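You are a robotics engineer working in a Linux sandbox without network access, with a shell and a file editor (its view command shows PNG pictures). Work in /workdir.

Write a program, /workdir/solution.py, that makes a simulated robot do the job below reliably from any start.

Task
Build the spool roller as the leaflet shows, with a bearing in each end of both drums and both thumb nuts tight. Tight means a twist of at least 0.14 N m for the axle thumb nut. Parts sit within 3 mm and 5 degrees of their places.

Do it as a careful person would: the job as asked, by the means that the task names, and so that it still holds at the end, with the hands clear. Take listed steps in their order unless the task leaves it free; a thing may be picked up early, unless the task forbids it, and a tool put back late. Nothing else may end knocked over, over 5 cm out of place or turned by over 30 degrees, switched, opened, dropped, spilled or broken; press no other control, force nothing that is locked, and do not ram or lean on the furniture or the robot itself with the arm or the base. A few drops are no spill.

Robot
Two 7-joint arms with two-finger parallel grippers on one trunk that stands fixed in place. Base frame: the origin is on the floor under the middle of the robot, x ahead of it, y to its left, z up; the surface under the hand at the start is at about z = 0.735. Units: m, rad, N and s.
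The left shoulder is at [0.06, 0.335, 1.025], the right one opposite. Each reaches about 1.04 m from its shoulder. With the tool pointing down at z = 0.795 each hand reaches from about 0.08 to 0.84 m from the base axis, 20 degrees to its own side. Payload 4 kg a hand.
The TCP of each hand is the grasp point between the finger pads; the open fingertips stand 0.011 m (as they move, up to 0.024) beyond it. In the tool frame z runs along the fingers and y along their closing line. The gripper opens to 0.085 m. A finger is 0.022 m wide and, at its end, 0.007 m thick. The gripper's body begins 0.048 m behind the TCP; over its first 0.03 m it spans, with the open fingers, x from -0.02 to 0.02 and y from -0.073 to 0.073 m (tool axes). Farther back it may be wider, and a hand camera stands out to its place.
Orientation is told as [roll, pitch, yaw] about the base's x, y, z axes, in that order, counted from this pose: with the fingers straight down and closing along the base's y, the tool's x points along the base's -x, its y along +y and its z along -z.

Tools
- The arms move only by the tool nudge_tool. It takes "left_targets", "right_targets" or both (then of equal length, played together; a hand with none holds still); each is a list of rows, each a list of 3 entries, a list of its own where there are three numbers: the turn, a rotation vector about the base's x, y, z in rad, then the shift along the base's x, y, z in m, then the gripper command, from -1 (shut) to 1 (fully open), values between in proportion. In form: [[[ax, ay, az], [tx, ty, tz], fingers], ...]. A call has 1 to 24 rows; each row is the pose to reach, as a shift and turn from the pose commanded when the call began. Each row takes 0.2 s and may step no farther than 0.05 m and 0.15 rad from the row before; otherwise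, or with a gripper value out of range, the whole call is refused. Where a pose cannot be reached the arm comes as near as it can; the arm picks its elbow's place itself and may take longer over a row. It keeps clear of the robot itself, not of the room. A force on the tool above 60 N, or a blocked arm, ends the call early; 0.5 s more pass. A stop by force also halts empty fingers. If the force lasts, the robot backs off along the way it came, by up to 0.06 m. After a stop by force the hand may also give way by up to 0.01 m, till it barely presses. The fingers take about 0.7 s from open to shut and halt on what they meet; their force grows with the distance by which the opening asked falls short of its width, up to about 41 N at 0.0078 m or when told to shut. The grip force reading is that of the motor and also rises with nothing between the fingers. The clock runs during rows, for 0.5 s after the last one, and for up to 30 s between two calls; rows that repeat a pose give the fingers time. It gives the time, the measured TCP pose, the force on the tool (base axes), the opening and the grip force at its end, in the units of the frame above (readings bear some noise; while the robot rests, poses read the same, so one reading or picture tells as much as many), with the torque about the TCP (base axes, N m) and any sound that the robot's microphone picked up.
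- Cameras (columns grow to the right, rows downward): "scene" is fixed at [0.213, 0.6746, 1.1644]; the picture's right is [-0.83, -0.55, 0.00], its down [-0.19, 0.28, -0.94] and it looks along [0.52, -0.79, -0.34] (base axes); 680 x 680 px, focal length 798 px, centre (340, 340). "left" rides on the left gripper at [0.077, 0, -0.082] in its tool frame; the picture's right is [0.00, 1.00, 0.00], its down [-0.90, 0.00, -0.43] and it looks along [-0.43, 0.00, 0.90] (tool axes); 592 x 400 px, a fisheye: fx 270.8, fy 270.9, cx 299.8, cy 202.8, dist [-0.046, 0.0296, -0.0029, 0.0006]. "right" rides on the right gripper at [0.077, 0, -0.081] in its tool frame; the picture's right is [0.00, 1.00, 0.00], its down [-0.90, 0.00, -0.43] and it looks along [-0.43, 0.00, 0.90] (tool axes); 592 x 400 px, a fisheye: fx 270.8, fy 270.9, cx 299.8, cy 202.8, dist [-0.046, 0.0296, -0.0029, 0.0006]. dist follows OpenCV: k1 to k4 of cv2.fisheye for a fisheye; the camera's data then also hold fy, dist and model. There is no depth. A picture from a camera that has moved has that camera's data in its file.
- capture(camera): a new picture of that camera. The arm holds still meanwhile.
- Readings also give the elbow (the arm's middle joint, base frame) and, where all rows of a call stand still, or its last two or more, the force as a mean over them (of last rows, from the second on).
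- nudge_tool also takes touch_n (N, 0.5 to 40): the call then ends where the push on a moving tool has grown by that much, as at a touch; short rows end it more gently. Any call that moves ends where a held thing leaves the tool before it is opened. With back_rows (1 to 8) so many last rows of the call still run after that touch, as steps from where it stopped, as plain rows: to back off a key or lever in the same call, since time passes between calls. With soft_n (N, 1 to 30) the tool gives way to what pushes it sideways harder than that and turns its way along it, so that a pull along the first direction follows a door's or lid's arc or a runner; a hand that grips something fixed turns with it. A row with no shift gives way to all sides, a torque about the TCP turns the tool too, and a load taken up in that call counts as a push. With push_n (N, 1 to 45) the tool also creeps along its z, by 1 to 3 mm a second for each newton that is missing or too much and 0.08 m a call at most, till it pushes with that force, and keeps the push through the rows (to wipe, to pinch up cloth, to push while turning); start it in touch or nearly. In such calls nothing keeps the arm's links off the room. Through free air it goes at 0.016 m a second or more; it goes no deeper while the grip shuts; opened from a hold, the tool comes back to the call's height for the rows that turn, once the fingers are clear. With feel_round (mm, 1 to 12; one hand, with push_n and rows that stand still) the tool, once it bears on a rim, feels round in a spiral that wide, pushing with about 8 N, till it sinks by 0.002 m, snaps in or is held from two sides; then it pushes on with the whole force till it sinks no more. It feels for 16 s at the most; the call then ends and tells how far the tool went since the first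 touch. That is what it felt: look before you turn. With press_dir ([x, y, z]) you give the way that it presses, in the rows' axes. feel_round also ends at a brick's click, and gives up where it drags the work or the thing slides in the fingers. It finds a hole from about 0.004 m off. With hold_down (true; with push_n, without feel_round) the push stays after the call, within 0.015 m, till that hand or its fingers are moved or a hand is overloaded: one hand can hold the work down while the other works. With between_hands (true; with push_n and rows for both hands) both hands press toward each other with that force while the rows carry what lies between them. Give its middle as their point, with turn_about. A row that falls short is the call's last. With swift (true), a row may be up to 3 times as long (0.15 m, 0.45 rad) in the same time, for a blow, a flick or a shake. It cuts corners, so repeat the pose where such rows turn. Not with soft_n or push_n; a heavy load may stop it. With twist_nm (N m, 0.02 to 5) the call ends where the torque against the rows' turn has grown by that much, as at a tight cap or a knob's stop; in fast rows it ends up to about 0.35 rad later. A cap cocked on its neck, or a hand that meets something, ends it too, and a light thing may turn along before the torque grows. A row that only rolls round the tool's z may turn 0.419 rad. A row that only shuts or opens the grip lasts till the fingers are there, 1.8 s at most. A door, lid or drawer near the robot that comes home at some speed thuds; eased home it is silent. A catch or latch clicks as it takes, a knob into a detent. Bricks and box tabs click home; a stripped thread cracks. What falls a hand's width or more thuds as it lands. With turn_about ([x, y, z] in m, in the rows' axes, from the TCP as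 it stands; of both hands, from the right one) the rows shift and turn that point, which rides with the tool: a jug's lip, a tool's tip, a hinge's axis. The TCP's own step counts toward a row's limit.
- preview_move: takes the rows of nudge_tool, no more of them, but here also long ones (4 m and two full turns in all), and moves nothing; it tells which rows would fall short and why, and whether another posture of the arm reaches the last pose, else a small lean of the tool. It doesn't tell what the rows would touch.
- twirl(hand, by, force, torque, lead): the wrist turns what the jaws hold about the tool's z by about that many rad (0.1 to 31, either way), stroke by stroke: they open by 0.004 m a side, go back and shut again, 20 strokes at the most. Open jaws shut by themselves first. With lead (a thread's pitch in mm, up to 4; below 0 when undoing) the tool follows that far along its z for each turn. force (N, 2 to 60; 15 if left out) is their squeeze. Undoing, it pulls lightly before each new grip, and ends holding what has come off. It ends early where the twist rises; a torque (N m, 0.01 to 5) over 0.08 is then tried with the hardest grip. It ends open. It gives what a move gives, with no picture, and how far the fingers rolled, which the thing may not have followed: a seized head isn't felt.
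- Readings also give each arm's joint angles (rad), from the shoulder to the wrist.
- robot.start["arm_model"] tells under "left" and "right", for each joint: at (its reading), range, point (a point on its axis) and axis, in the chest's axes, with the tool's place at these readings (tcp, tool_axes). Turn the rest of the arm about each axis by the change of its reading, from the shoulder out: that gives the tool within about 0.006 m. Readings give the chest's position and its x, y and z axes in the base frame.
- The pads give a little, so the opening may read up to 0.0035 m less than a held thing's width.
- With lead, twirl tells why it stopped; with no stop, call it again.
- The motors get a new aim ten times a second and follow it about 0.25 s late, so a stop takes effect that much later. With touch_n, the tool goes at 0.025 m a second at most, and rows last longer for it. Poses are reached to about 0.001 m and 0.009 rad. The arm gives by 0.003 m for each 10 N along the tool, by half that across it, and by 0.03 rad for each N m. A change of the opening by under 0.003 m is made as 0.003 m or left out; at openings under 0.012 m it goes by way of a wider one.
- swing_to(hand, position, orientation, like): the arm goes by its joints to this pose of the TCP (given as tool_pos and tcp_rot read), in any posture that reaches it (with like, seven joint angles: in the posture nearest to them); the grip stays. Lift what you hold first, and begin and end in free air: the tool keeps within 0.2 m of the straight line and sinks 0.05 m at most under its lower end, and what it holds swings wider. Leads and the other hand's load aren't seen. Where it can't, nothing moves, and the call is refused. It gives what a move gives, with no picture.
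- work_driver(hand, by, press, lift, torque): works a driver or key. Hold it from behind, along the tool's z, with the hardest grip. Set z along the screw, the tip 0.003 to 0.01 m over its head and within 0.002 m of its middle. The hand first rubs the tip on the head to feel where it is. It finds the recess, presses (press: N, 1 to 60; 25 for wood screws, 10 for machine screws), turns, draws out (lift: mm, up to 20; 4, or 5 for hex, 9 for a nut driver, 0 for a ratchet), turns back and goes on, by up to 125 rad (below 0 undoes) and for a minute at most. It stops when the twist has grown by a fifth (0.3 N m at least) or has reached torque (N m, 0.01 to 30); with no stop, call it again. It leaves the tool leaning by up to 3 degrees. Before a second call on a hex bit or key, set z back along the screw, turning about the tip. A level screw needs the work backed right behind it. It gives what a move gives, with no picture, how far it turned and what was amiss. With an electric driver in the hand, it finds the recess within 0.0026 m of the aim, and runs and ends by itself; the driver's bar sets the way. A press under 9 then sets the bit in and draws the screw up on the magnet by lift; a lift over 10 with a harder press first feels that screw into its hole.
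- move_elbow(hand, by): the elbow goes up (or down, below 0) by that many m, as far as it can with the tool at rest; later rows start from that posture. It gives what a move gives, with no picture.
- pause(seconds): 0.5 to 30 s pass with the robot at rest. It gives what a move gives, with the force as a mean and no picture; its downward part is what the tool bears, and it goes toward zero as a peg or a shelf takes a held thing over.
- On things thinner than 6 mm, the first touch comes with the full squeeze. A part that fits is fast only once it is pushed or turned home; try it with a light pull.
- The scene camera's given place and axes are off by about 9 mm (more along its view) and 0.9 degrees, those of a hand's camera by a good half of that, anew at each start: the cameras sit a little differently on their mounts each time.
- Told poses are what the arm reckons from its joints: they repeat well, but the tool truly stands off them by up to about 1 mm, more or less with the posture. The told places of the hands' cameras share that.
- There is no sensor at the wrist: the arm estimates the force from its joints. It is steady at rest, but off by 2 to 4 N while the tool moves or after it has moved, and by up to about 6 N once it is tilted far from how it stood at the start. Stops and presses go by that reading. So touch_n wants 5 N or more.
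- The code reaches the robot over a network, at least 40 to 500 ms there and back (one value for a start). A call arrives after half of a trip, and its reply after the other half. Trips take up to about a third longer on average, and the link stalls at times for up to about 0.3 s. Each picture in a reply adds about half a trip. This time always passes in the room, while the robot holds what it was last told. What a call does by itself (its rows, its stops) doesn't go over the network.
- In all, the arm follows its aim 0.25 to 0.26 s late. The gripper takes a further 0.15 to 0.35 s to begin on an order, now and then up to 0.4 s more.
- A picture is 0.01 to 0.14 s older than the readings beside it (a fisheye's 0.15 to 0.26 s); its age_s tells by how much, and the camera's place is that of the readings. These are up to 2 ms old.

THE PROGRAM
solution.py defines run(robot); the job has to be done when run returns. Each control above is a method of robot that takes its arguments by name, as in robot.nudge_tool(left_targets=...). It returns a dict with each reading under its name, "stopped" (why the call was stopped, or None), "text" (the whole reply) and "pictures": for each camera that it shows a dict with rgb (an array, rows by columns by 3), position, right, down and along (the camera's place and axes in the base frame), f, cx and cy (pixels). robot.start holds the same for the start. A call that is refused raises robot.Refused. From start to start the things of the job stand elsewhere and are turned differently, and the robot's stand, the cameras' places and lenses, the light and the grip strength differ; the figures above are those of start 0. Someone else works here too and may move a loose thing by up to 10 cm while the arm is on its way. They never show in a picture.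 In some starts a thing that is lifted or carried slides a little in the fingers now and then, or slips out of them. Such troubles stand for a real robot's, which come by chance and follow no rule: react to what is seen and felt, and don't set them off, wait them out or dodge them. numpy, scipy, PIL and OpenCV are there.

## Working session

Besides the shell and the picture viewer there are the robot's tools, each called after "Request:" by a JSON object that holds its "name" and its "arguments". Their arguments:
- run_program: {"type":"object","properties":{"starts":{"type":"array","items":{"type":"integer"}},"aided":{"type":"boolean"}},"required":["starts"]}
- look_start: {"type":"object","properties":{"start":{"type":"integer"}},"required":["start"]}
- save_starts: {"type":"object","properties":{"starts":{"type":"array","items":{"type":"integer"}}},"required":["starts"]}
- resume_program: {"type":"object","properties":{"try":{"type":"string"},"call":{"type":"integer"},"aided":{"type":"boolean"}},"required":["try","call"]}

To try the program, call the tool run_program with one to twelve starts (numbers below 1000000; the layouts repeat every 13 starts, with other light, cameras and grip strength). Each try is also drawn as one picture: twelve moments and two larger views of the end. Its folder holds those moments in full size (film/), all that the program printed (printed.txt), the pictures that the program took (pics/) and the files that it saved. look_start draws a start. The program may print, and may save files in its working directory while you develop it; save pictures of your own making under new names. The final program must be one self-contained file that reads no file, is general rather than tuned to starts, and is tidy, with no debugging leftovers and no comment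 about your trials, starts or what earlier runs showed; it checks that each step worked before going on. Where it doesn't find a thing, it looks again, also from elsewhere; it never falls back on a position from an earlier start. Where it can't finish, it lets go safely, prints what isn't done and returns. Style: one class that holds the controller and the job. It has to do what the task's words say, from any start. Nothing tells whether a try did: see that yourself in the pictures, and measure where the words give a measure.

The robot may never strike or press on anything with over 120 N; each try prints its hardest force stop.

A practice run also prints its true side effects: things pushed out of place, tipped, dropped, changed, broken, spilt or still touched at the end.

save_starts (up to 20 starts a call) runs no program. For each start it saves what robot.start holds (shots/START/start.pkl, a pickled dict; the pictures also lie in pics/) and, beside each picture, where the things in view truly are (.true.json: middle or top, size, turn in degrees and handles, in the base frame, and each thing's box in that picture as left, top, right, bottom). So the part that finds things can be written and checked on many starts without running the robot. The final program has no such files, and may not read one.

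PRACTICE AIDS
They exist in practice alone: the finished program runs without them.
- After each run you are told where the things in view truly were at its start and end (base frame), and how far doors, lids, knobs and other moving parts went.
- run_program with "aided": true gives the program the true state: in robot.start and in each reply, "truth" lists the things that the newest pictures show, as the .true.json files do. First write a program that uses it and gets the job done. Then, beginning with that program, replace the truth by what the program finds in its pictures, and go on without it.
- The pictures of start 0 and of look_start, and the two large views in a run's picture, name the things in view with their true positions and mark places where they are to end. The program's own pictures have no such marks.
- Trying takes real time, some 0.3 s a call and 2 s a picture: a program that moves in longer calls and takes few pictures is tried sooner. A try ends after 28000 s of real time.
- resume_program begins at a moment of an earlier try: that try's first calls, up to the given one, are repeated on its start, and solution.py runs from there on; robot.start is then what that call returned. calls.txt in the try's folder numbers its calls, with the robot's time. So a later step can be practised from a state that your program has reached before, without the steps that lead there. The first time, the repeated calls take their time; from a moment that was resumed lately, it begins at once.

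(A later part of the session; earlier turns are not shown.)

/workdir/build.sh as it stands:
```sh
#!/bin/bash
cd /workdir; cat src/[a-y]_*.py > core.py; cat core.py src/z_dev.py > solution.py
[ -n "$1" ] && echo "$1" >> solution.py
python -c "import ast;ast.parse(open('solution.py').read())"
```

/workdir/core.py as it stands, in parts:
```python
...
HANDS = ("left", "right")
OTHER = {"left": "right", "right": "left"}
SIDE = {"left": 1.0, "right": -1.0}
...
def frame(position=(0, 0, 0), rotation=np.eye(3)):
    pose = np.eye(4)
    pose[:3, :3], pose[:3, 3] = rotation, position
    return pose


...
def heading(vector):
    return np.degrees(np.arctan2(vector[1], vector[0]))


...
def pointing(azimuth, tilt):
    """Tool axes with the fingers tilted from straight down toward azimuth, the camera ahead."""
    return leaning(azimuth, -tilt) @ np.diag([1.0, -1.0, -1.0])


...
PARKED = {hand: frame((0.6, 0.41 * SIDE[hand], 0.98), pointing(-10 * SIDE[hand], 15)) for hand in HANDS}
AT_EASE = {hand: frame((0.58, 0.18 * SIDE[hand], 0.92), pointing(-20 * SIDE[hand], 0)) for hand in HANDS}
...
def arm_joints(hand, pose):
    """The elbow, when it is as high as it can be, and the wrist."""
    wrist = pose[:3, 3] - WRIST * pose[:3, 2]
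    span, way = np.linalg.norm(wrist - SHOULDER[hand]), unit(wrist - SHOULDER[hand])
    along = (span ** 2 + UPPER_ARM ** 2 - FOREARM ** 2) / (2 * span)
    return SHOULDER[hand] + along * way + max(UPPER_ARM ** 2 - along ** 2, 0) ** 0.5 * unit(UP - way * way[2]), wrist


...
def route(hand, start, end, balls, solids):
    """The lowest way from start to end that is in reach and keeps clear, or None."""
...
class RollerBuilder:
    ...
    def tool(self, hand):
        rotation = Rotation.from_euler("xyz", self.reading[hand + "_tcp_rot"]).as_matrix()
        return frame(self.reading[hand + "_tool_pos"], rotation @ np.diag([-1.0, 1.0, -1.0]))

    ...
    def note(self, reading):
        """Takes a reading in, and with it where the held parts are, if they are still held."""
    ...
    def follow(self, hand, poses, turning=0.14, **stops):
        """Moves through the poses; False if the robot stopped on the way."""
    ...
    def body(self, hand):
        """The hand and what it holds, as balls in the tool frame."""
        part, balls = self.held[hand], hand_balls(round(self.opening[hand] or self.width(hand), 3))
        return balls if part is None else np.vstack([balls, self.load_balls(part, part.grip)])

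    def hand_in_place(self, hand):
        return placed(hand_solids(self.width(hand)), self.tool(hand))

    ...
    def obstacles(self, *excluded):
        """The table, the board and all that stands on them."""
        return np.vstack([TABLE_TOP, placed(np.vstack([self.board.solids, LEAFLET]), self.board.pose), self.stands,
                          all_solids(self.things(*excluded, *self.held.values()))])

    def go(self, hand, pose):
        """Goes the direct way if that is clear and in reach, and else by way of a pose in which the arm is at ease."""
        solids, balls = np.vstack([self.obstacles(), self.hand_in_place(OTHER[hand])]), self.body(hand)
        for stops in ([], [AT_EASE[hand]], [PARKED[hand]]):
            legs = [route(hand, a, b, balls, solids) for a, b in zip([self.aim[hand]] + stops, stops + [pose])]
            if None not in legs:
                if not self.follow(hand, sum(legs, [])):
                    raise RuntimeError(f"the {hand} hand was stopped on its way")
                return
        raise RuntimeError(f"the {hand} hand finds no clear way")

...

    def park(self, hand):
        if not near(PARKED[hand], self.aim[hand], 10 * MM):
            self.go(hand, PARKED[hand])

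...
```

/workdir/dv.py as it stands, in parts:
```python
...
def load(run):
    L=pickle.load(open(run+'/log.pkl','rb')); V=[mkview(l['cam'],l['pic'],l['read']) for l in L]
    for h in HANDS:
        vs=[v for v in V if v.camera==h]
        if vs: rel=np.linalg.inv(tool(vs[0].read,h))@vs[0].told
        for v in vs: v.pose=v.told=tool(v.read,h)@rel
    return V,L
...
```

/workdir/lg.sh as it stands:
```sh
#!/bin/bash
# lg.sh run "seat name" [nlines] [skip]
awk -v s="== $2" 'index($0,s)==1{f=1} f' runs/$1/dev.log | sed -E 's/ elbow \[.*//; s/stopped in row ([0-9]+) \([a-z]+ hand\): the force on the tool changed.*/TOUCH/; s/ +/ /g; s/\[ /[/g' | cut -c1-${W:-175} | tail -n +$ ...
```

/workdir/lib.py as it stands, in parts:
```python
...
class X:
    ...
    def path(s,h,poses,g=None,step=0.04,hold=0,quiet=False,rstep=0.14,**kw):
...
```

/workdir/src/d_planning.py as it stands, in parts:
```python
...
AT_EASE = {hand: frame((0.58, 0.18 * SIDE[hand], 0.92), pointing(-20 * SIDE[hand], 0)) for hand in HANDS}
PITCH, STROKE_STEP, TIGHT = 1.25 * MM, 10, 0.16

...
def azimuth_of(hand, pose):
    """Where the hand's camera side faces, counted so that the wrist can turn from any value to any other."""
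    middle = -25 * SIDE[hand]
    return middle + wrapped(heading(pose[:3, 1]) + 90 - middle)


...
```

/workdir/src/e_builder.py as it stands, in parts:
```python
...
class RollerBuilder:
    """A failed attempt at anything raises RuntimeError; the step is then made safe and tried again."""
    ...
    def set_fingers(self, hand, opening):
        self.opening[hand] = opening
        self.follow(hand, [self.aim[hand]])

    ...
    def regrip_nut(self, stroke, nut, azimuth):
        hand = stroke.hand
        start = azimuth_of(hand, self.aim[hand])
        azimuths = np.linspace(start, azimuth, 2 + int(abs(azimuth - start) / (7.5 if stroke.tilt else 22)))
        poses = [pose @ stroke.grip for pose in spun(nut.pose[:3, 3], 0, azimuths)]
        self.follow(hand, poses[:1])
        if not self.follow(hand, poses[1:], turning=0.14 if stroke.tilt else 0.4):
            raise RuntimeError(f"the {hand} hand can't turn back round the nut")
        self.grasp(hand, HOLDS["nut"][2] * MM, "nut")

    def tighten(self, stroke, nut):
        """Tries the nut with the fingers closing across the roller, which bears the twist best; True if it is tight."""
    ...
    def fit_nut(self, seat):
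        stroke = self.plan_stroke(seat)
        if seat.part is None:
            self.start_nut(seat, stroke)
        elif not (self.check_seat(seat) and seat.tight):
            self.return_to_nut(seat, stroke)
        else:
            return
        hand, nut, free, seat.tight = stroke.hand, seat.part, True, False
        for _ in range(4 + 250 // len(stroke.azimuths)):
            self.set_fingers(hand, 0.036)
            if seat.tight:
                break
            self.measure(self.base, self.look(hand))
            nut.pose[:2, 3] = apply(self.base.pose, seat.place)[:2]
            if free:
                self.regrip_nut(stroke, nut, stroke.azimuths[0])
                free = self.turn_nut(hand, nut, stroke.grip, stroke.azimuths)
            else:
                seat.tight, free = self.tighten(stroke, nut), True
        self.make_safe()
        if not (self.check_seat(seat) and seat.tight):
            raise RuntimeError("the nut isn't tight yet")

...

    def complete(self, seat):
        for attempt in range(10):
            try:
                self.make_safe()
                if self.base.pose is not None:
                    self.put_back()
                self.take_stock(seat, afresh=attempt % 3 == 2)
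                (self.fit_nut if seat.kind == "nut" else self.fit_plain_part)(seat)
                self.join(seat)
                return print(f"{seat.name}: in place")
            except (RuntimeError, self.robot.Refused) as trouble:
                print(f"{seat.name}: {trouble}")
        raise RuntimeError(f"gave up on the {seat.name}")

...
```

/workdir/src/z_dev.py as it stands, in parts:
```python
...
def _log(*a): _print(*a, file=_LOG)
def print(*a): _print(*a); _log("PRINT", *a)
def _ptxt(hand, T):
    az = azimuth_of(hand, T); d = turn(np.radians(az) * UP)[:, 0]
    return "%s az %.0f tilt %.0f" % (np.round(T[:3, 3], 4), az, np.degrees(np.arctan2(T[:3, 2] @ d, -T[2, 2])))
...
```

View /workdir/runs/016_start13/film.png

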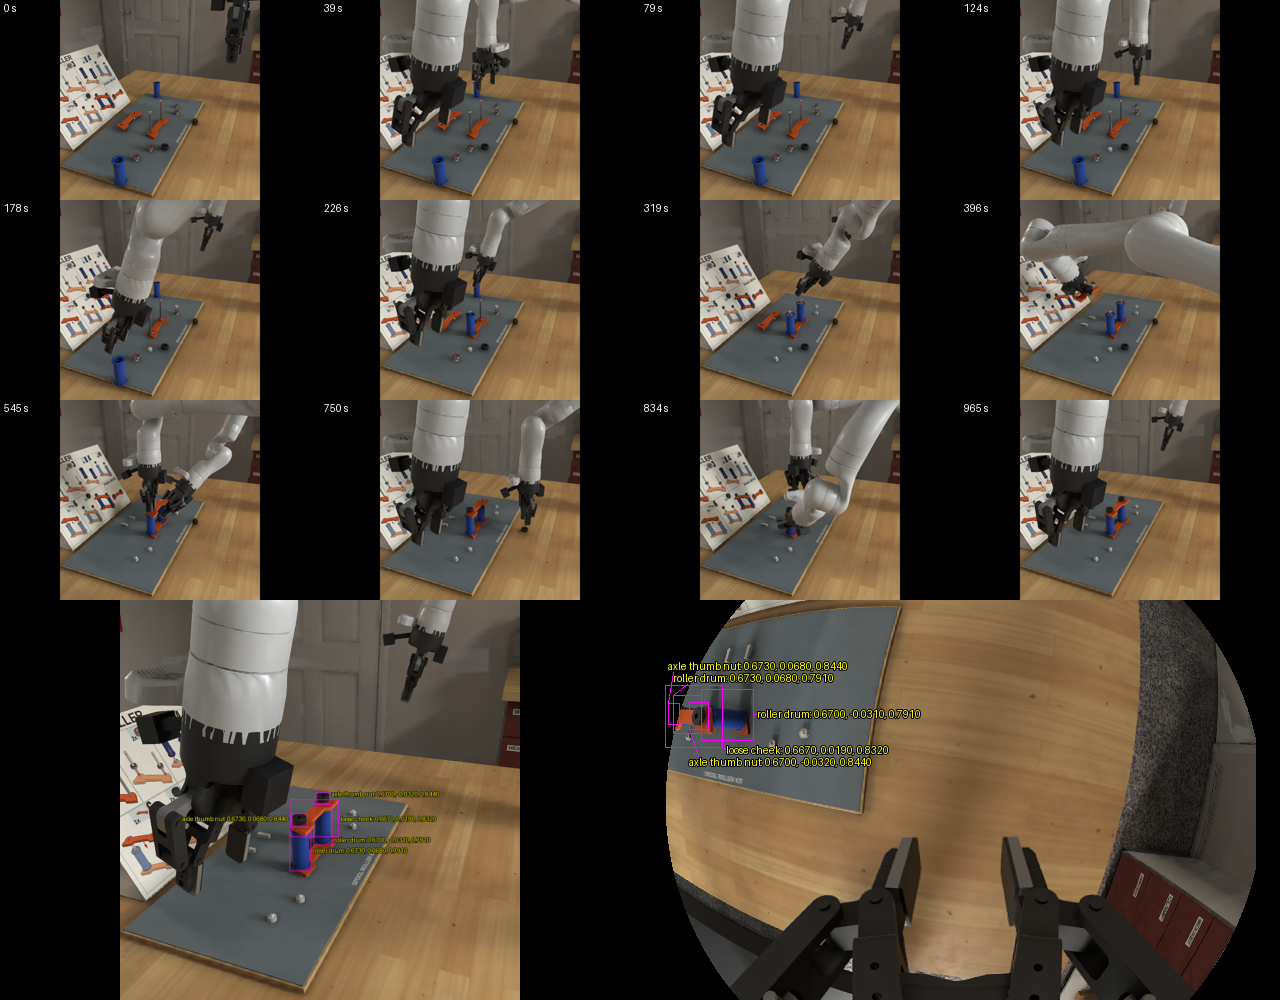

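```bash
cd /workdir && W=210 ./lg.sh 016_start13 "loose cheek" 75; cat runs/016_start13/printed.txt | tail -5; ls runs/016_start13
```

```text
== loose cheek
 plan 0.2s loose cheek left cost 3.79 [0.7875 0.0327 0.7737] az -90 tilt 45 point [-1.5 0. 20. ]
 324.9 go l [0.6086 0.1114 0.8952] az -64 tilt 38 err [-178.9 78.7 10. ] 0.476 w 37.6 f 0 F [0.0, -1.2, -1.4] Tz 0.01 
PRINT loose cheek: the left hand was stopped on its way
 plan 0.2s loose cheek left cost 3.79 [0.7875 0.0327 0.7737] az -90 tilt 45 point [-1.5 0. 20. ]
 325.9 go l [0.609 0.1116 0.8956] az -64 tilt 38 err [-178.5 78.9 10.4] 0.476 w 37.6 f 0 F [-0.1, -1.1, -1.1] Tz 0.09 
PRINT loose cheek: the left hand was stopped on its way
 328.7 go l [0.4927 0.0183 0.8963] az 0 tilt 37 err [-0.3 0.6 -0.3] 0.009 w 40.3 f 0 F [-0.9, -0.7, 0.0] Tz 0.19 
 look #37 left (watch)
 336.0 go l [0.5827 0.1735 0.8963] az -60 tilt 37 err [-0.3 -0.1 -0.3] 0.005 w 40.3 f 0 F [-1.8, -2.2, -0.9] Tz 0.26 
 look #38 left (watch)
 adopt axle cheek match 0.95 at [0.6717 0.0179 0.7495] lean 0.0 yaw -89.3 TRUE err [-0.3 -1.2 0. ] tilt 0 yaw -89.0
 339.2 go l [0.6349 0.1108 0.8975] az -30 tilt 37 err [0.6 1.2 0.9] 0.006 w 40.3 f 0 F [-1.5, -1.4, -0.4] Tz 0.04 
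 look #39 left (watch)
 343.5 go l [0.6004 0.4085 0.9798] az -10 tilt 15 err [0.4 -1.5 -0.2] 0.007 w 40.3 f 0 F [-0.4, -0.9, -0.2] Tz -0.09 
 345.9 go r [0.6339 -0.0707 0.8958] az 30 tilt 37 err [-0.4 -0.3 -0.1] 0.003 w 47.1 f 0 F [-0.6, 1.9, -3.1] Tz -0.25 
 look #40 right (watch)
 adopt loose cheek match 0.86 at [0.7897 0.0194 0.7585] lean 0.0 yaw -89.9 TRUE err [-0.3 -0.6 0.5] tilt 0 yaw -90.0
 349.3 go r [0.5461 -0.0419 0.8971] az 75 tilt 37 err [0.4 -0. 1.2] 0.008 w 47.1 f 0 F [1.8, 0.8, -1.2] Tz 0.12 
 look #41 right (watch)
 356.8 go r [0.5999 -0.4104 0.98 ] az 10 tilt 15 err [-0.1 -0.4 0. ] 0.006 w 47.1 f 0 F [-1.4, 1.2, -1.3] Tz 0.07 
 360.0 go l [0.5462 0.3047 0.8955] az -75 tilt 37 err [0.5 -1.1 -1.1] 0.000 w 40.3 f 0 F [-1.3, -2.4, 0.4] Tz 0.40 
 look #42 left (watch)
 adopt nut match 0.92 at [0.5925 0.1317 0.753 ] lean 0.0 yaw 0.7 TRUE err [-0.5 -0.3 0. ] tilt 0 yaw 152.0
 363.6 go l [0.546 0.1006 0.8963] az -90 tilt 37 err [-0.2 0.4 -0.3] 0.006 w 40.3 f 0 F [-0.6, -0.1, -0.6] Tz 0.10 
 look #43 left (watch)
 368.0 go l [0.6 0.41 0.9805] az -10 tilt 15 err [0. -0. 0.5] 0.002 w 40.3 f 0 F [0.9, -0.1, 0.1] Tz 0.00 
 370.4 go r [0.4996 -0.2534 0.8963] az 75 tilt 37 err [-0. 0.2 0.4] 0.006 w 47.1 f 0 F [-0.1, 0.6, -1.6] Tz 0.03 
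 look #44 right (watch)
 adopt nut match 0.77 at [0.5458 -0.0792 0.7477] lean 61.9 yaw 154.5 TRUE err [-0.2 -0.2 0.7] tilt 61 yaw -108.0
 plan 0.2s loose cheek left cost 3.93 [0.7871 0.0324 0.7737] az -90 tilt 45 point [-1.5 0. 20. ]
 374.9 go r [0.5999 -0.4101 0.9795] az 10 tilt 15 err [-0.1 -0.1 -0.5] 0.002 w 47.1 f 0 F [-0.6, 2.1, -2.0] Tz -0.06 
 379.1 go l [0.7879 0.0331 0.8861] az -90 tilt 45 err [0.8 0.7 0.9] 0.006 w 37.6 f 0 F [0.3, -1.3, -0.1] Tz 0.03 
 look #45 left (pick)
 measure loose cheek match 0.89 at [0.7897 0.0201 0.7585] lean 0.0 yaw -89.9 moved [-0. 0.7 0. ] [-0. 0. -0.] TRUE err [-0.3 0.1 0.5] tilt 0 yaw -90.0
 381.1 pick l [0.7865 0.0334 0.8865] az -90 tilt 45 err [-0.5 0.2 0.2] 0.006 w 37.6 f 0 F [0.4, -2.0, -0.1] Tz 0.04 
 384.9 approach l [0.7866 0.033 0.8089] az -90 tilt 45 err [-0.4 -0.2 0.2] 0.002 w 37.6 f 0 F [-1.2, -1.7, 0.1] Tz 0.38 
 look #46 left (pick)
 measure loose cheek match 0.79 at [0.7896 0.0197 0.7585] lean 0.0 yaw -90.0 moved [-0.1 -0.4 0. ] [-0. 0. -0.] TRUE err [-0.4 -0.3 0.5] tilt 0 yaw -90.0
 386.9 pick l [0.7865 0.033 0.8087] az -90 tilt 45 err [-0.4 0.2 -0.2] 0.002 w 37.6 f 0 F [-1.2, -1.8, -0.1] Tz 0.45 
 388.9 approach l [0.7868 0.033 0.773 ] az -90 tilt 45 err [-0.1 0.2 -0.7] 0.003 w 37.6 f 0 F [-0.8, -2.0, -0.8] Tz 0.28 
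 390.4 set_finge l [0.7869 0.033 0.7733] az -90 tilt 45 err [-0. 0.2 -0.4] 0.002 w 22.4 f 20 F [-0.7, -1.9, -0.5] Tz 0.27 
 395.6 rise l [0.7874 0.0328 0.8851] az -90 tilt 45 err [0.5 -0. -0.6] 0.002 w 22.4 f 21 F [-1.0, -1.4, -1.1] Tz 0.12 
 398.2 go l [0.6283 0.0478 0.8852] az -89 tilt 45 err [1. -0.5 -0.4] 0.005 w 22.4 f 20 F [-0.2, -0.8, 0.0] Tz 0.05 
 look #47 left (sight)
 measure axle cheek match 0.84 at [0.672 0.0184 0.7495] lean 0.0 yaw -89.5 moved [0.3 0.5 0. ] [0. -0. -0.2] TRUE err [0. -0.7 0. ] tilt 0 yaw -89.0
 held loose cheek match 0.90 at [0.631 0.0346 0.8703] lean 1.0 yaw -89.3 moved [0. 0.3 0. ] [-0.6 -0. 0. ] TRUE err [-1. -0.4 0.3] tilt 0 yaw -89.0
 (no) loose cheek match 0.91 at [0.631 0.0344 0.8708] lean 0.2 yaw -89.3 moved [-0. 0. 0.6] [0.3 0. 0. ] TRUE err [-1. -0.7 0.8] tilt 0 yaw -89.0
 401.6 go l [0.6684 0.0321 0.8858] az -89 tilt 44 err [-0.8 0.9 0.1] 0.008 w 22.4 f 21 F [-1.9, -1.6, 0.3] Tz 0.23 
 403.0 lower_ont l [0.6686 0.0316 0.8646] az -89 tilt 44 err [-0.6 0.4 0.2] 0.008 w 22.4 f 22 F [-2.0, -1.9, 0.5] Tz 0.39 
 404.6 lower_ont l [0.6689 0.0313 0.8476] az -89 tilt 45 err [-0.9 0.5 3.2] 0.005 w 22.4 f 21 F [-0.8, -0.5, 4.7] Tz 0.23 
 406.3 set_finge l [0.6689 0.0313 0.8475] az -89 tilt 45 err [-0.9 0.5 3.1] 0.005 w 33.8 f 0 F [-0.3, -1.0, 0.8] Tz 0.26 
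 408.5 rise l [0.6691 0.032 0.885 ] az -89 tilt 45 err [-0.7 1.2 -0.3] 0.005 w 33.8 f 0 F [-0.7, -1.1, 1.0] Tz -0.11 
 410.3 go l [0.5815 0.1758 0.8966] az -60 tilt 37 err [-0.5 1.5 0. ] 0.007 w 39.9 f 0 F [0.6, -1.5, -1.2] Tz 0.08 
 look #48 left (watch)
 measure axle cheek match 0.82 at [0.6718 0.0181 0.7495] lean 0.0 yaw -89.5 moved [-0.2 -0.3 -0. ] [0. 0. 0.] TRUE err [-0.2 -1. 0. ] tilt 0 yaw -89.0
 seat True loose cheek match 0.89 at [0.6717 0.018 0.8324] lean 0.0 yaw -89.5 moved [-0.1 -0. -0.1] [0. -0. 0.] TRUE err [-0.3 -1. 0.4] tilt 0 yaw -90.0
PRINT loose cheek: in place
== thumb nut 1
 stroke left 0 126 -174
 413.7 go l [0.5456 0.3062 0.8965] az -75 tilt 37 err [-0.3 0.6 -0.1] 0.002 w 39.9 f 0 F [-0.1, -1.8, -0.9] Tz 0.28 
 look #49 left (watch)
 417.6 go l [0.5996 0.4102 0.9807] az -10 tilt 15 err [-0.4 0.2 0.7] 0.003 w 39.9 f 0 F [-1.2, -1.0, -1.0] Tz 0.21 
 420.2 go r [0.5462 -0.0417 0.8959] az 75 tilt 37 err [0.3 0.4 0. ] 0.003 w 47.1 f 0 F [0.5, 0.3, -0.4] Tz 0.06 
 look #50 right (watch)
 adopt nut match 0.87 at [0.5922 0.1318 0.753 ] lean 0.0 yaw -0.2 TRUE err [-0.8 -0.2 0. ] tilt 0 yaw 152.0
 424.5 go r [0.4998 -0.2523 0.8963] az 75 tilt 37 err [0.6 0.8 0.4] 0.004 w 47.1 f 0 F [-0.3, 2.1, -0.5] Tz -0.07 
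 look #51 right (watch)
 428.3 go r [0.6007 -0.4101 0.9805] az 10 tilt 15 err [0.7 -0.1 0.5] 0.005 w 47.1 f 0 F [-0.8, 1.2, -1.4] Tz 0.00 
 431.3 go l [0.5451 0.101 0.8966] az -90 tilt 37 err [-0.7 0.2 0. ] 0.002 w 39.9 f 0 F [-1.0, 0.5, -1.2] Tz 0.25 
 look #52 left (watch)
 adopt nut match 0.77 at [0.546 -0.0795 0.7484] lean 61.7 yaw -179.0 TRUE err [0. -0.5 1.4] tilt 61 yaw -108.0
 plan 0.0s nut left cost 3.18 [0.5922 0.1318 0.7742] az -15 tilt 0 point [0. 0. 19.]
 435.9 go l [0.5929 0.131 0.8821] az -15 tilt 0 err [0.7 -0.8 -0.4] 0.006 w 39.9 f 0 F [0.0, -0.2, -0.8] Tz 0.08 
 look #53 left (pick)
loose cheek: the left hand was stopped on its way
loose cheek: in place
thumb nut 1: in place
thumb nut 2: in place
The spool roller is built.
calls.txt
dev.log
film
film.png
pics
printed.txt
shots.pkl
solution.py
```

```bash
cd /workdir && grep -n "" runs/016_start13/calls.txt | awk -F: '{print}' | grep -E " 3(1[89]|2[0-9])\.[0-9]" | cut -c1-300 | head -20; grep -B4 "== loose cheek" runs/016_start13/dev.log | cut -c1-260; grep -A3 "== loose cheek" runs/016_start13/dev.log | cut -c1-400
```

```text
180:180 318.8 s nudge_tool
181:181 320.9 s nudge_tool
182:182 321.9 s move_elbow
183:183 323.0 s pause
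184:184 323.1 s capture
185:185 324.9 s nudge_tool
186:186 325.9 s nudge_tool
187:187 328.7 s nudge_tool
  look #36 left (watch) elbow [0.353, 0.5551, 1.227] q [-0.627, 1.086, -1.384, 1.833, -1.96, -0.646, 3.067]
    measure axle cheek match 0.93 at [0.673  0.0177 0.7495] lean 0.0 yaw -89.3 moved [ 0.9 -0.7  0. ] [-0.  0.  0.] TRUE err [ 1.  -1.3  0. ] tilt 0 yaw -89.0
    seat True bearing match 0.88 at [ 0.6734 -0.0323  0.8264] lean 0.0 yaw -89.3 moved [-0.1 -0.1  0.8] [-0. -0. -0.] TRUE err [ 0.4 -1.3  1.4] tilt 0 yaw -119.0
PRINT upper bearing 2: in place
== loose cheek
== loose cheek
    plan 0.2s loose cheek left cost 3.79 [0.7875 0.0327 0.7737] az -90 tilt 45 point [-1.5  0.  20. ]
   324.9 go        l [0.6086 0.1114 0.8952] az -64 tilt 38 err [-178.9   78.7   10. ] 0.476 w 37.6 f 0 F [0.0, -1.2, -1.4] Tz 0.01  
PRINT loose cheek: the left hand was stopped on its way
```

```bash
cd /workdir && grep -E "twists|== |PRINT" runs/016_start13/dev.log | awk '/== thumb nut 1/{f=1} f' | tr -s ' ' | sed 's/ twists//' | tr '\n' '|' | cut -c1-3000; echo; grep -E "twists|== |PRINT" runs/016_start23/dev.log | awk '/== thumb nut 1/{f=1} f' | tr -s ' ' | sed 's/ twists//' | tr '\n' '|' | cut -c1-3000
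```

```text
== thumb nut 1| 0.09 -0.02| -0.01 0.03| 0.14 0.04| 0.10 0.03| -0.09 0.06| 0.01 0.07| 0.01 0.07| -0.03 0.07| 0.08 0.00| 0.01 0.00| 0.11 -0.01| 0.08 -0.03| 0.19 0.03| -0.07 0.02| 0.20 0.03| -0.01 0.02| 0.07 0.05| 0.11 0.07| 0.21 0.03| -0.04 0.01| 0.06 0.02| 0.01 -0.01| 0.12 -0.03| 0.34 -0.11| 0.00 0.16| 0.09 0.01| 0.10 0.01| 0.11 0.01| 0.20 0.01| 0.13 0.02| 0.23 0.01| 0.05 0.02| 0.22 0.01| 0.38 0.01| 0.07 0.02| 0.23 0.04| 0.06 0.05| 0.30 -0.02| 0.15 -0.02| 0.11 -0.09| 0.09 0.10| 0.16 0.03| 0.10 -0.03| 0.14 -0.07| 0.02 -0.12| -0.08 0.01| 0.08 -0.00| 0.13 0.02| -0.05 -0.01| 0.01 -0.02| 0.16 0.05| 0.19 0.17| 0.03 -0.00| 0.01 -0.00| 0.29 0.05| 0.21 0.18| 0.12 0.22| 0.10 0.19| 0.25 0.21| 0.05 0.23| 0.30 0.04| 0.23 -0.00| 0.06 -0.03| 0.11 -0.02|PRINT thumb nut 1: in place|== thumb nut 2| -0.09 -0.02| -0.05 0.02| -0.01 0.04| -0.05 0.07| 0.05 0.06| 0.01 0.02| -0.02 0.00| -0.03 0.00| -0.06 -0.01| -0.09 -0.02| -0.04 -0.01| 0.04 -0.03| -0.04 0.01| -0.15 0.04| -0.12 0.11| 0.07 0.02| 0.10 0.01| 0.06 0.03| 0.02 0.02| 0.03 0.02| 0.05 0.01| -0.07 0.01| 0.03 -0.00| 0.07 -0.00| 0.02 -0.00| -0.27 0.01| -0.04 0.01| 0.04 0.01| 0.13 0.01| -0.12 0.02| -0.06 0.02| -0.07 0.00| 0.01 0.02| -0.09 -0.02| -0.10 -0.01| 0.11 0.00| -0.06 -0.00| 0.11 0.01| 0.11 -0.00| 0.03 0.01| -0.02 0.01| -0.05 0.01| -0.07 0.02| -0.14 0.03| -0.04 0.05| -0.15 0.01| -0.07 0.02| -0.02 0.03| 0.08 0.18| 0.22 0.13| 0.09 0.12| 0.22 0.11| 0.05 0.01| 0.00 -0.02| 0.20 0.15| 0.12 0.18| 0.28 0.25| 0.19 0.23| 0.22 0.29| 0.18 0.23| 0.15 0.26|PRINT thumb nut 2: in place|PRINT The spool roller is built.|

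== thumb nut 1|PRINT thumb nut 1: the nut slipped out of the left hand| 0.02 0.03| -0.05 0.00| -0.12 0.02| 0.07 0.07| -0.19 0.07| -0.01 0.11| 0.13 0.02| 0.14 0.00| 0.04 0.02| 0.18 0.02| 0.00 0.02| 0.07 0.02| 0.03 0.02| 0.02 0.02| 0.03 -0.01| 0.03 0.00| -0.22 -0.03| 0.01 -0.01| 0.04 -0.03| -0.03 -0.04| 0.00 0.00| -0.08 -0.02| -0.01 0.05| 0.10 0.06| 0.00 0.05| 0.07 0.07| 0.15 -0.03| -0.09 0.00| -0.06 0.04| -0.02 0.05| -0.13 -0.00| -0.28 0.00| -0.03 0.00| 0.08 0.02| 0.00 0.00| -0.03 -0.02| 0.02 -0.01| 0.24 0.28| 0.07 0.06| -0.06 0.03| -0.02 0.25| -0.02 0.26| 0.23 0.36| 0.20 0.39| 0.24 0.42| 0.15 0.46| 0.37 0.38| 0.28 0.41| 0.20 0.35| 0.17 0.27|PRINT thumb nut 1: in place|== thumb nut 2| 0.12 -0.01| 0.09 -0.02| 0.03 -0.02| 0.01 -0.02| -0.02 0.02| -0.02 0.01| -0.13 0.01| 0.00 0.00| -0.06 0.00| 0.07 -0.01| -0.01 0.00| -0.06 0.01| -0.14 0.01| -0.08 0.01| -0.09 0.02| 0.03 0.01| -0.02 -0.01| 0.13 -0.02| 0.06 -0.03| -0.01 -0.03| 0.08 -0.01| -0.12 0.02| 0.16 0.03| -0.01 0.01| -0.09 0.01| -0.12 -0.00| 0.02 -0.01| 0.07 -0.00| -0.07 0.00| -0.01 0.05| 0.01 0.08| 0.04 0.06| -0.18 0.00| -0.07 0.02| 0.04 0.01| -0.04 0.02| -0.03 0.09| 0.07 0.23| 0.13 0.05| 0.18 0.08| 0.17 0.06| -0.05 0.14| 0.17 0.15| 0.03 0.04| 0.00 0.05| 0.36 0.16| 0.31 0.17| 0.13 0.19| 0.06 0.24| 0.16 0.26|PRINT thumb nut 2: in place|PRINT The spool roller is built.|
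```

```bash
cd /workdir && python - <<'EOF'
import pickle
s=pickle.load(open('shots/0/start.pkl','rb'))
for j in s['arm_model']['left']['joints'] if 'joints' in s['arm_model']['left'] else [s['arm_model']['left']]: print(j)
EOF
grep -B1 "look #" runs/016_start13/dev.log | grep -v "^--" | sed -E 's/ err .*//; s/ +/ /g' | paste - - | cut -c1-200 | awk 'NR>12 && NR<66'
```

```text
{'at': [-0.02496, 0.26389, -0.56217, 1.53449, 0.1419, 1.38387, 2.59373], 'range': [[-3.05433, 3.05433], [-2.19911, 2.19911], [-3.05433, 3.05433], [0.03491, 2.53073], [-3.05433, 3.05433], [-2.04204, 2.04204], [-3.05433, 3.05433]], 'point': [[0.06, 0.33, -0.1284], [0.0599, 0.3354, 0.0], [0.1146, 0.3431, 0.2031], [0.1663, 0.339, 0.4071], [0.338, 0.2268, 0.3693], [0.4267, 0.1725, 0.3496], [0.4267, 0.1723, 0.1822]], 'axis': [[0.0, 0.0, -1.0], [-0.0249, 0.9997, 0.0], [0.2608, 0.0065, 0.9654], [0.4933, 0.8587, -0.139], [0.8388, -0.5119, -0.1856], [0.5209, 0.8536, 0.0], [0.0002, -0.0001, -1.0]], 'slides': [False, False, False, False, False, False, False], 'tcp': [0.4267, 0.1723, 0.0401], 'tool_axes': [[-1.0, 0.0001, -0.0002], [0.0001, 1.0, -0.0001], [0.0002, -0.0001, -1.0]]}
 81.3 go l [0.6349 0.155 0.8822] az -15 tilt -0	 look #12 left (pick) elbow [0.3989, 0.346, 1.274] q [-0.026, 0.948, -0.747, 1.107, 0.607, 1.299, -0.398]
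 87.1 approach l [0.6348 0.1554 0.8103] az -15 tilt 0	 look #13 left (pick) elbow [0.4161, 0.3432, 1.2481] q [-0.017, 1.019, -0.691, 1.196, 0.646, 1.134, -0.438]
 98.5 go l [0.6519 0.1107 0.8835] az -15 tilt -0	 look #14 left (sight) elbow [0.413, 0.3061, 1.253] q [0.087, 1.009, -0.721, 0.939, 0.602, 1.372, -0.394]
 117.3 go r [ 0.5793 -0.0874 0.8874] az 60 tilt 37	 look #15 right (watch) elbow [0.3281, -0.4352, 1.332] q [-0.347, 0.763, -0.833, 1.84, 0.243, 0.271, 0.635]
 124.3 go r [ 0.6546 -0.1746 0.8833] az 15 tilt 0	 look #16 right (pick) elbow [0.3769, -0.283, 1.2978] q [0.166, 0.867, -0.195, 1.061, 0.157, 1.22, -0.086]
 130.7 approach r [ 0.6551 -0.1748 0.8103] az 15 tilt -0	 look #17 right (pick) elbow [0.399, -0.2769, 1.269] q [0.171, 0.955, -0.18, 1.124, 0.168, 1.079, -0.096]
 142.6 go r [ 0.6289 -0.0469 0.8829] az 15 tilt -0	 look #18 right (sight) elbow [0.374, -0.2089, 1.2771] q [0.382, 0.93, -0.197, 0.929, 0.164, 1.299, -0.278]
 150.9 go r [ 0.6269 -0.047 0.8855] az 15 tilt -1	 look #19 right (sight) elbow [0.3741, -0.2081, 1.277] q [0.387, 0.93, -0.188, 0.922, 0.155, 1.311, -0.274]
 169.7 go l [0.5828 0.1239 0.8969] az -60 tilt 37	 look #20 left (watch) elbow [0.2899, 0.3518, 1.377] q [-0.07, 0.585, -0.243, 1.852, -0.904, 0.487, 1.707]
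 177.9 go l [0.6486 0.3136 0.8831] az -0 tilt 20	 look #21 left (pick) elbow [0.2989, 0.2311, 1.356] q [0.419, 0.654, 0.607, 1.667, -0.63, 0.635, 0.489]
 181.4 approach l [0.6481 0.3114 0.8632] az -0 tilt 20	 look #22 left (pick) elbow [0.31, 0.2321, 1.3488] q [0.4, 0.684, 0.574, 1.679, -0.653, 0.6, 0.506]
 194.1 go l [0.6255 0.0855 0.9403] az 0 tilt 20	 look #23 left (sight) elbow [0.226, 0.1151, 1.3459] q [0.941, 0.693, 0.794, 1.456, -0.475, 0.853, -0.103]
 212.5 go r [ 0.5812 -0.0867 0.8957] az 60 tilt 37	 look #24 right (watch) elbow [0.318, -0.4189, 1.3453] q [-0.305, 0.717, -0.759, 1.826, 0.005, 0.29, 0.846]
 216.5 go r [ 0.7796 -0.2517 0.8833] az -0 tilt 20	 look #25 right (pick) elbow [0.3819, -0.2782, 1.2912] q [0.176, 0.885, 0.115, 1.07, -0.061, 0.843, -0.091]
 220.1 approach r [ 0.7785 -0.2524 0.8628] az 0 tilt 20	 look #26 right (pick) elbow [0.3871, -0.2791, 1.2841] q [0.171, 0.904, 0.108, 1.096, -0.063, 0.796, -0.08]
 233.5 go r [ 0.6277 -0.0472 0.9415] az 0 tilt 19	 look #27 right (sight) elbow [0.2669, -0.177, 1.357] q [0.66, 0.656, 0.204, 1.332, 0.054, 0.869, -0.539]
 248.6 go r [ 0.5825 -0.1853 0.896 ] az 60 tilt 37	 look #28 right (watch) elbow [0.293, -0.509, 1.3269] q [-0.628, 0.784, -0.932, 1.841, 0.162, 0.393, 0.888]
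 258.5 go l [ 0.6278 -0.1072 0.8844] az -45 tilt 37	 look #29 left (pick) elbow [0.2861, 0.1478, 1.3299] q [0.696, 0.757, 0.155, 1.504, -0.735, 0.318, 0.805]
 264.3 approach l [ 0.6263 -0.1065 0.8082] az -45 tilt 37	 look #30 left (pick) elbow [0.3361, 0.158, 1.292] q [0.574, 0.883, -0.059, 1.548, -0.752, 0.098, 0.918]
 276.9 go l [0.6217 0.0959 0.8854] az -45 tilt 37	 look #31 left (sight) elbow [0.305, 0.326, 1.367] q [0.038, 0.627, -0.283, 1.829, -0.845, 0.216, 1.346]
 287.1 go l [0.5805 0.2244 0.8971] az -60 tilt 37	 look #32 left (watch) elbow [0.276, 0.421, 1.374] q [-0.374, 0.597, -0.353, 1.854, -0.768, 0.574, 1.777]
 292.0 go l [0.6435 0.2126 0.8848] az 15 tilt 37	 look #33 left (pick) elbow [0.2949, 0.2818, 1.37] q [0.222, 0.611, -0.237, 1.848, -1.806, -0.518, 1.354]
 297.8 approach l [0.6437 0.2108 0.808 ] az 15 tilt 37	 look #34 left (pick) elbow [0.3359, 0.2452, 1.3309] q [0.318, 0.759, -0.108, 1.89, -1.447, -0.445, 0.915]
 310.5 go l [ 0.6199 -0.0131 0.8857] az -15 tilt 37	 look #35 left (sight) elbow [0.3158, 0.2321, 1.344] q [0.386, 0.716, -0.429, 1.686, -1.798, -0.511, 1.632]
 320.9 go l [0.5822 0.1248 0.8966] az -60 tilt 37	 look #36 left (watch) elbow [0.353, 0.5551, 1.227] q [-0.627, 1.086, -1.384, 1.833, -1.96, -0.646, 3.067]
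 328.7 go l [0.4927 0.0183 0.8963] az 0 tilt 37	 look #37 left (watch) elbow [0.2349, 0.2039, 1.3859] q [0.649, 0.545, -0.351, 1.963, -1.812, -0.702, 1.126]
 336.0 go l [0.5827 0.1735 0.8963] az -60 tilt 37	 look #38 left (watch) elbow [0.2859, 0.4182, 1.368] q [-0.347, 0.621, -0.492, 1.852, -0.632, 0.452, 1.564]
 339.2 go l [0.6349 0.1108 0.8975] az -30 tilt 37	 look #39 left (watch) elbow [0.282, 0.287, 1.3799] q [0.215, 0.569, -0.112, 1.862, -0.813, 0.115, 1.021]
 345.9 go r [ 0.6339 -0.0707 0.8958] az 30 tilt 37	 look #40 right (watch) elbow [0.2921, -0.2809, 1.3718] q [0.23, 0.602, -0.216, 1.812, 0.29, 0.101, -0.127]
 349.3 go r [ 0.5461 -0.0419 0.8971] az 75 tilt 37	 look #41 right (watch) elbow [0.3049, -0.3328, 1.3671] q [0.012, 0.628, -0.34, 1.787, -0.74, 0.532, 1.658]
 360.0 go l [0.5462 0.3047 0.8955] az -75 tilt 37	 look #42 left (watch) elbow [0.2868, 0.42, 1.3669] q [-0.356, 0.62, -0.021, 1.747, -0.78, 0.995, 2.159]
 363.6 go l [0.546 0.1006 0.8963] az -90 tilt 37	 look #43 left (watch) elbow [0.3181, 0.333, 1.357] q [0.01, 0.663, -0.122, 1.66, -0.75, 0.901, 1.969]
 370.4 go r [ 0.4996 -0.2534 0.8963] az 75 tilt 37	 look #44 right (watch) elbow [0.2521, -0.4291, 1.386] q [-0.452, 0.543, -0.264, 1.944, -0.754, 0.799, 2.11]
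 379.1 go l [0.7879 0.0331 0.8861] az -90 tilt 45	 look #45 left (pick) elbow [0.4651, 0.2992, 1.1331] q [0.091, 1.312, -0.106, 0.354, -0.689, 1.374, 1.588]
 384.9 approach l [0.7866 0.033 0.8089] az -90 tilt 45	 look #46 left (pick) elbow [0.4729, 0.3001, 1.0999] q [0.086, 1.393, -0.126, 0.419, -0.689, 1.271, 1.681]
 398.2 go l [0.6283 0.0478 0.8852] az -89 tilt 45	 look #47 left (sight) elbow [0.3799, 0.3421, 1.2981] q [-0.019, 0.867, -0.234, 1.407, -0.805, 0.897, 1.981]
 410.3 go l [0.5815 0.1758 0.8966] az -60 tilt 37	 look #48 left (watch) elbow [0.2818, 0.3602, 1.3811] q [-0.11, 0.564, -0.136, 1.868, -0.96, 0.592, 1.843]
 413.7 go l [0.5456 0.3062 0.8965] az -75 tilt 37	 look #49 left (watch) elbow [0.2841, 0.429, 1.367] q [-0.393, 0.621, -0.075, 1.744, -0.749, 0.979, 2.133]
 420.2 go r [ 0.5462 -0.0417 0.8959] az 75 tilt 37	 look #50 right (watch) elbow [0.3089, -0.3401, 1.3641] q [-0.017, 0.639, -0.384, 1.785, -0.703, 0.518, 1.625]
 424.5 go r [ 0.4998 -0.2523 0.8963] az 75 tilt 37	 look #51 right (watch) elbow [0.2481, -0.4498, 1.3821] q [-0.539, 0.564, -0.398, 1.937, -0.663, 0.754, 2.023]
 431.3 go l [0.5451 0.101 0.8966] az -90 tilt 37	 look #52 left (watch) elbow [0.3199, 0.3489, 1.3551] q [-0.051, 0.672, -0.211, 1.658, -0.691, 0.873, 1.927]
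 435.9 go l [0.5929 0.131 0.8821] az -15 tilt 0	 look #53 left (pick) elbow [0.3049, 0.1551, 1.3191] q [0.641, 0.789, 0.546, 1.3, -0.41, 1.161, 0.202]
 441.5 approach l [0.5933 0.132 0.8091] az -15 tilt -0	 look #54 left (pick) elbow [0.3312, 0.1461, 1.289] q [0.614, 0.885, 0.496, 1.363, -0.452, 1.012, 0.229]
 458.0 go r [ 0.5888 -0.1153 0.8824] az 45 tilt 50	 look #55 right (steady) elbow [0.308, -0.3641, 1.363] q [-0.113, 0.641, -0.335, 2.121, 0.824, -0.436, -0.192]
 477.6 go l [0.6291 0.0514 0.8872] az 126 tilt 0	 look #56 left (sight) elbow [0.3179, 0.0631, 1.223] q [0.824, 1.066, 1.066, 0.955, -0.874, 1.511, -2.225]
 501.2 set_finge l [0.6708 0.0684 0.8697] az -174 tilt -0	 look #57 left (fit_nut) elbow [0.384, 0.1789, 1.2469] q [0.452, 1.012, 0.152, 0.782, -0.136, 1.354, 2.691]
 529.2 set_finge l [0.6699 0.0674 0.8685] az -174 tilt 0	 look #58 left (fit_nut) elbow [0.3821, 0.172, 1.245] q [0.471, 1.016, 0.201, 0.78, -0.175, 1.36, 2.702]
 556.8 set_finge l [0.6696 0.0682 0.8663] az -174 tilt -0	 look #59 left (fit_nut) elbow [0.3789, 0.168, 1.2461] q [0.487, 1.014, 0.241, 0.794, -0.204, 1.349, 2.719]
 569.4 set_finge l [0.6684 0.0679 0.8667] az 86 tilt 0	 look #60 left (fit_nut) elbow [0.3551, 0.0839, 1.1968] q [0.716, 1.136, 1.03, 0.813, -0.888, 1.52, -1.546]
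 584.9 set_finge l [0.6686 0.0683 0.867 ] az 71 tilt -0	 look #61 left (fit_nut) elbow [0.356, 0.084, 1.1959] q [0.716, 1.14, 1.042, 0.813, -0.904, 1.527, -1.267]
 609.8 set_finge l [0.6687 0.0678 0.8674] az -173 tilt 0	 look #62 left (fit_nut) elbow [0.3739, 0.1509, 1.24] q [0.534, 1.028, 0.391, 0.787, -0.339, 1.379, 2.772]
 638.0 set_finge l [0.6686 0.068 0.8651] az -154 tilt -0	 look #63 left (fit_nut) elbow [0.3669, 0.136, 1.2382] q [0.581, 1.033, 0.518, 0.817, -0.447, 1.374, 2.477]
 671.1 go r [ 0.5819 -0.0873 0.8953] az 60 tilt 37	 look #64 right (watch) elbow [0.297, -0.3452, 1.3722] q [-0.037, 0.606, -0.323, 1.834, -0.826, 0.407, 1.574]
```

```bash
cd /workdir && python - <<'EOF'
p='src/e_builder.py'; s=open(p).read()
def rep(a,b):
    global s
    assert s.count(a)==1,(a,s.count(a))
    s=s.replace(a,b)
a=s.index('    def go(self, hand, pose):'); b=s.index('    def park(self, hand):')
s=s[:a]+'''    def way(self, hand, pose):
        """The direct way if that is clear and in reach, and else one through a pose in which the arm is at ease."""
        solids, balls = np.vstack([self.obstacles(), self.hand_in_place(OTHER[hand])]), self.body(hand)
        for stops in ([], [AT_EASE[hand]], [PARKED[hand]]):
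            legs = [route(hand, a, b, balls, solids) for a, b in zip([self.aim[hand]] + stops, stops + [pose])]
            if None not in legs:
                return sum(legs, [])
        raise RuntimeError(f"the {hand} hand finds no clear way")

    def unwind(self, hand):
        """High above everything, takes the arm back into the posture that it began with."""
        self.follow(hand, self.way(hand, frame(ALOFT[hand], self.aim[hand][:3, :3])))
        if self.reading["stopped"] or self.aim[hand][2, 3] < ALOFT[hand][2] - 0.04:
            raise RuntimeError(f"the {hand} hand can't get up to unwind its wrist")
        self.reading = self.robot.swing_to(hand=hand, position=ALOFT[hand].tolist(), orientation=[0.0, 0.0, 0.0],
                                           like=EASY_JOINTS)
        self.aim[hand] = self.tool(hand)
        self.note(self.reading)

    def go(self, hand, pose):
        """A wrist that has turned over on the way runs into its limits; it is then unwound."""
        arrived = self.follow(hand, self.way(hand, pose))
        roll, bend, spin = self.reading[hand + "_joint angles"][4:]
        if not self.reading["stopped"] and (not arrived or abs(roll) > 2.3 or bend < 0 and abs(spin) > 2.6):
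            self.unwind(hand)
            arrived = self.follow(hand, self.way(hand, pose))
        if not arrived:
            raise RuntimeError(f"the {hand} hand was stopped on its way")

    def travel(self, hand, pose):
        """Brings the hand to a pose in free air, with the other hand out of the way and the elbow up."""
        if self.steadying != OTHER[hand]:
            self.park(OTHER[hand])
        self.go(hand, pose)
        droop = arm_joints(hand, pose)[0][2] - self.reading[hand + "_elbow"][2]
        if droop > 0.06:
            self.note(self.robot.move_elbow(hand=hand, by=float(droop)))

'''+s[b:]
open(p,'w').write(s)
EOF
grep -n "def pointing" -A3 src/a_geometry.py; python - <<'EOF'
import sys; sys.path.insert(0,'/workdir')
from core import *
print(pointing(0,0), heading(np.diag([-1.,1,-1])[:,1])+90)
EOF
```

```text
81:def pointing(azimuth, tilt):
82-    """Tool axes with the fingers tilted from straight down toward azimuth, the camera ahead."""
83-    return leaning(azimuth, -tilt) @ np.diag([1.0, -1.0, -1.0])
84-
[[ 1.  0.  0.]
 [ 0. -1.  0.]
 [ 0.  0. -1.]] 180.0
```

```bash
cd /workdir && python - <<'EOF'
p='src/e_builder.py'; s=open(p).read()
def rep(a,b):
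    global s
    assert s.count(a)==1,(a,s.count(a))
    s=s.replace(a,b)
rep('orientation=[0.0, 0.0, 0.0],','orientation=[0.0, 0.0, np.pi],')
rep('back into the posture that it began with','back into an easy posture')
rep('''        hand, nut, free, seat.tight = stroke.hand, seat.part, True, False
        for _ in range(4 + 250 // len(stroke.azimuths)):
            self.set_fingers(hand, 0.036)
            if seat.tight:
                break
''','''        hand, nut, free, seat.tight = stroke.hand, seat.part, True, False
        for _ in range(4 + 250 // len(stroke.azimuths)):
            self.set_fingers(hand, 0.036)
            if seat.tight:
                break
''')
rep('''                seat.tight, free = self.tighten(stroke, nut), True
''','''                seat.tight, free = self.tighten(stroke, nut) and self.tighten(stroke, nut), True
''')
rep('''        hand = stroke.hand
        start = azimuth_of(hand, self.aim[hand])
''','''        hand = stroke.hand
        if self.opening[hand] == 0:
            self.set_fingers(hand, 0.036)
        start = azimuth_of(hand, self.aim[hand])
''')
open(p,'w').write(s)
p='src/d_planning.py'; s=open(p).read()
rep('''PITCH, STROKE_STEP''','''ALOFT = {hand: np.array([0.47, 0.3 * SIDE[hand], 1.15]) for hand in HANDS}
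EASY_JOINTS = [0.0, 0.3, 0.0, 1.4, 0.0, 1.4, 0.0]
PITCH, STROKE_STEP''')
open(p,'w').write(s)
p='src/z_dev.py'; s=open(p).read()
rep('''    def complete(self, seat):''','''    def unwind(self, hand):
        _log("    UNWIND", hand, self.reading[hand + "_joint angles"])
        RollerBuilder.unwind(self, hand); _log("    UNWOUND", _ptxt(hand, self.tool(hand)), self.reading[hand + "_joint angles"], self.reading["stopped"])
    def complete(self, seat):''')
open(p,'w').write(s)
EOF
./build.sh && echo ok
```

```text
ok
```

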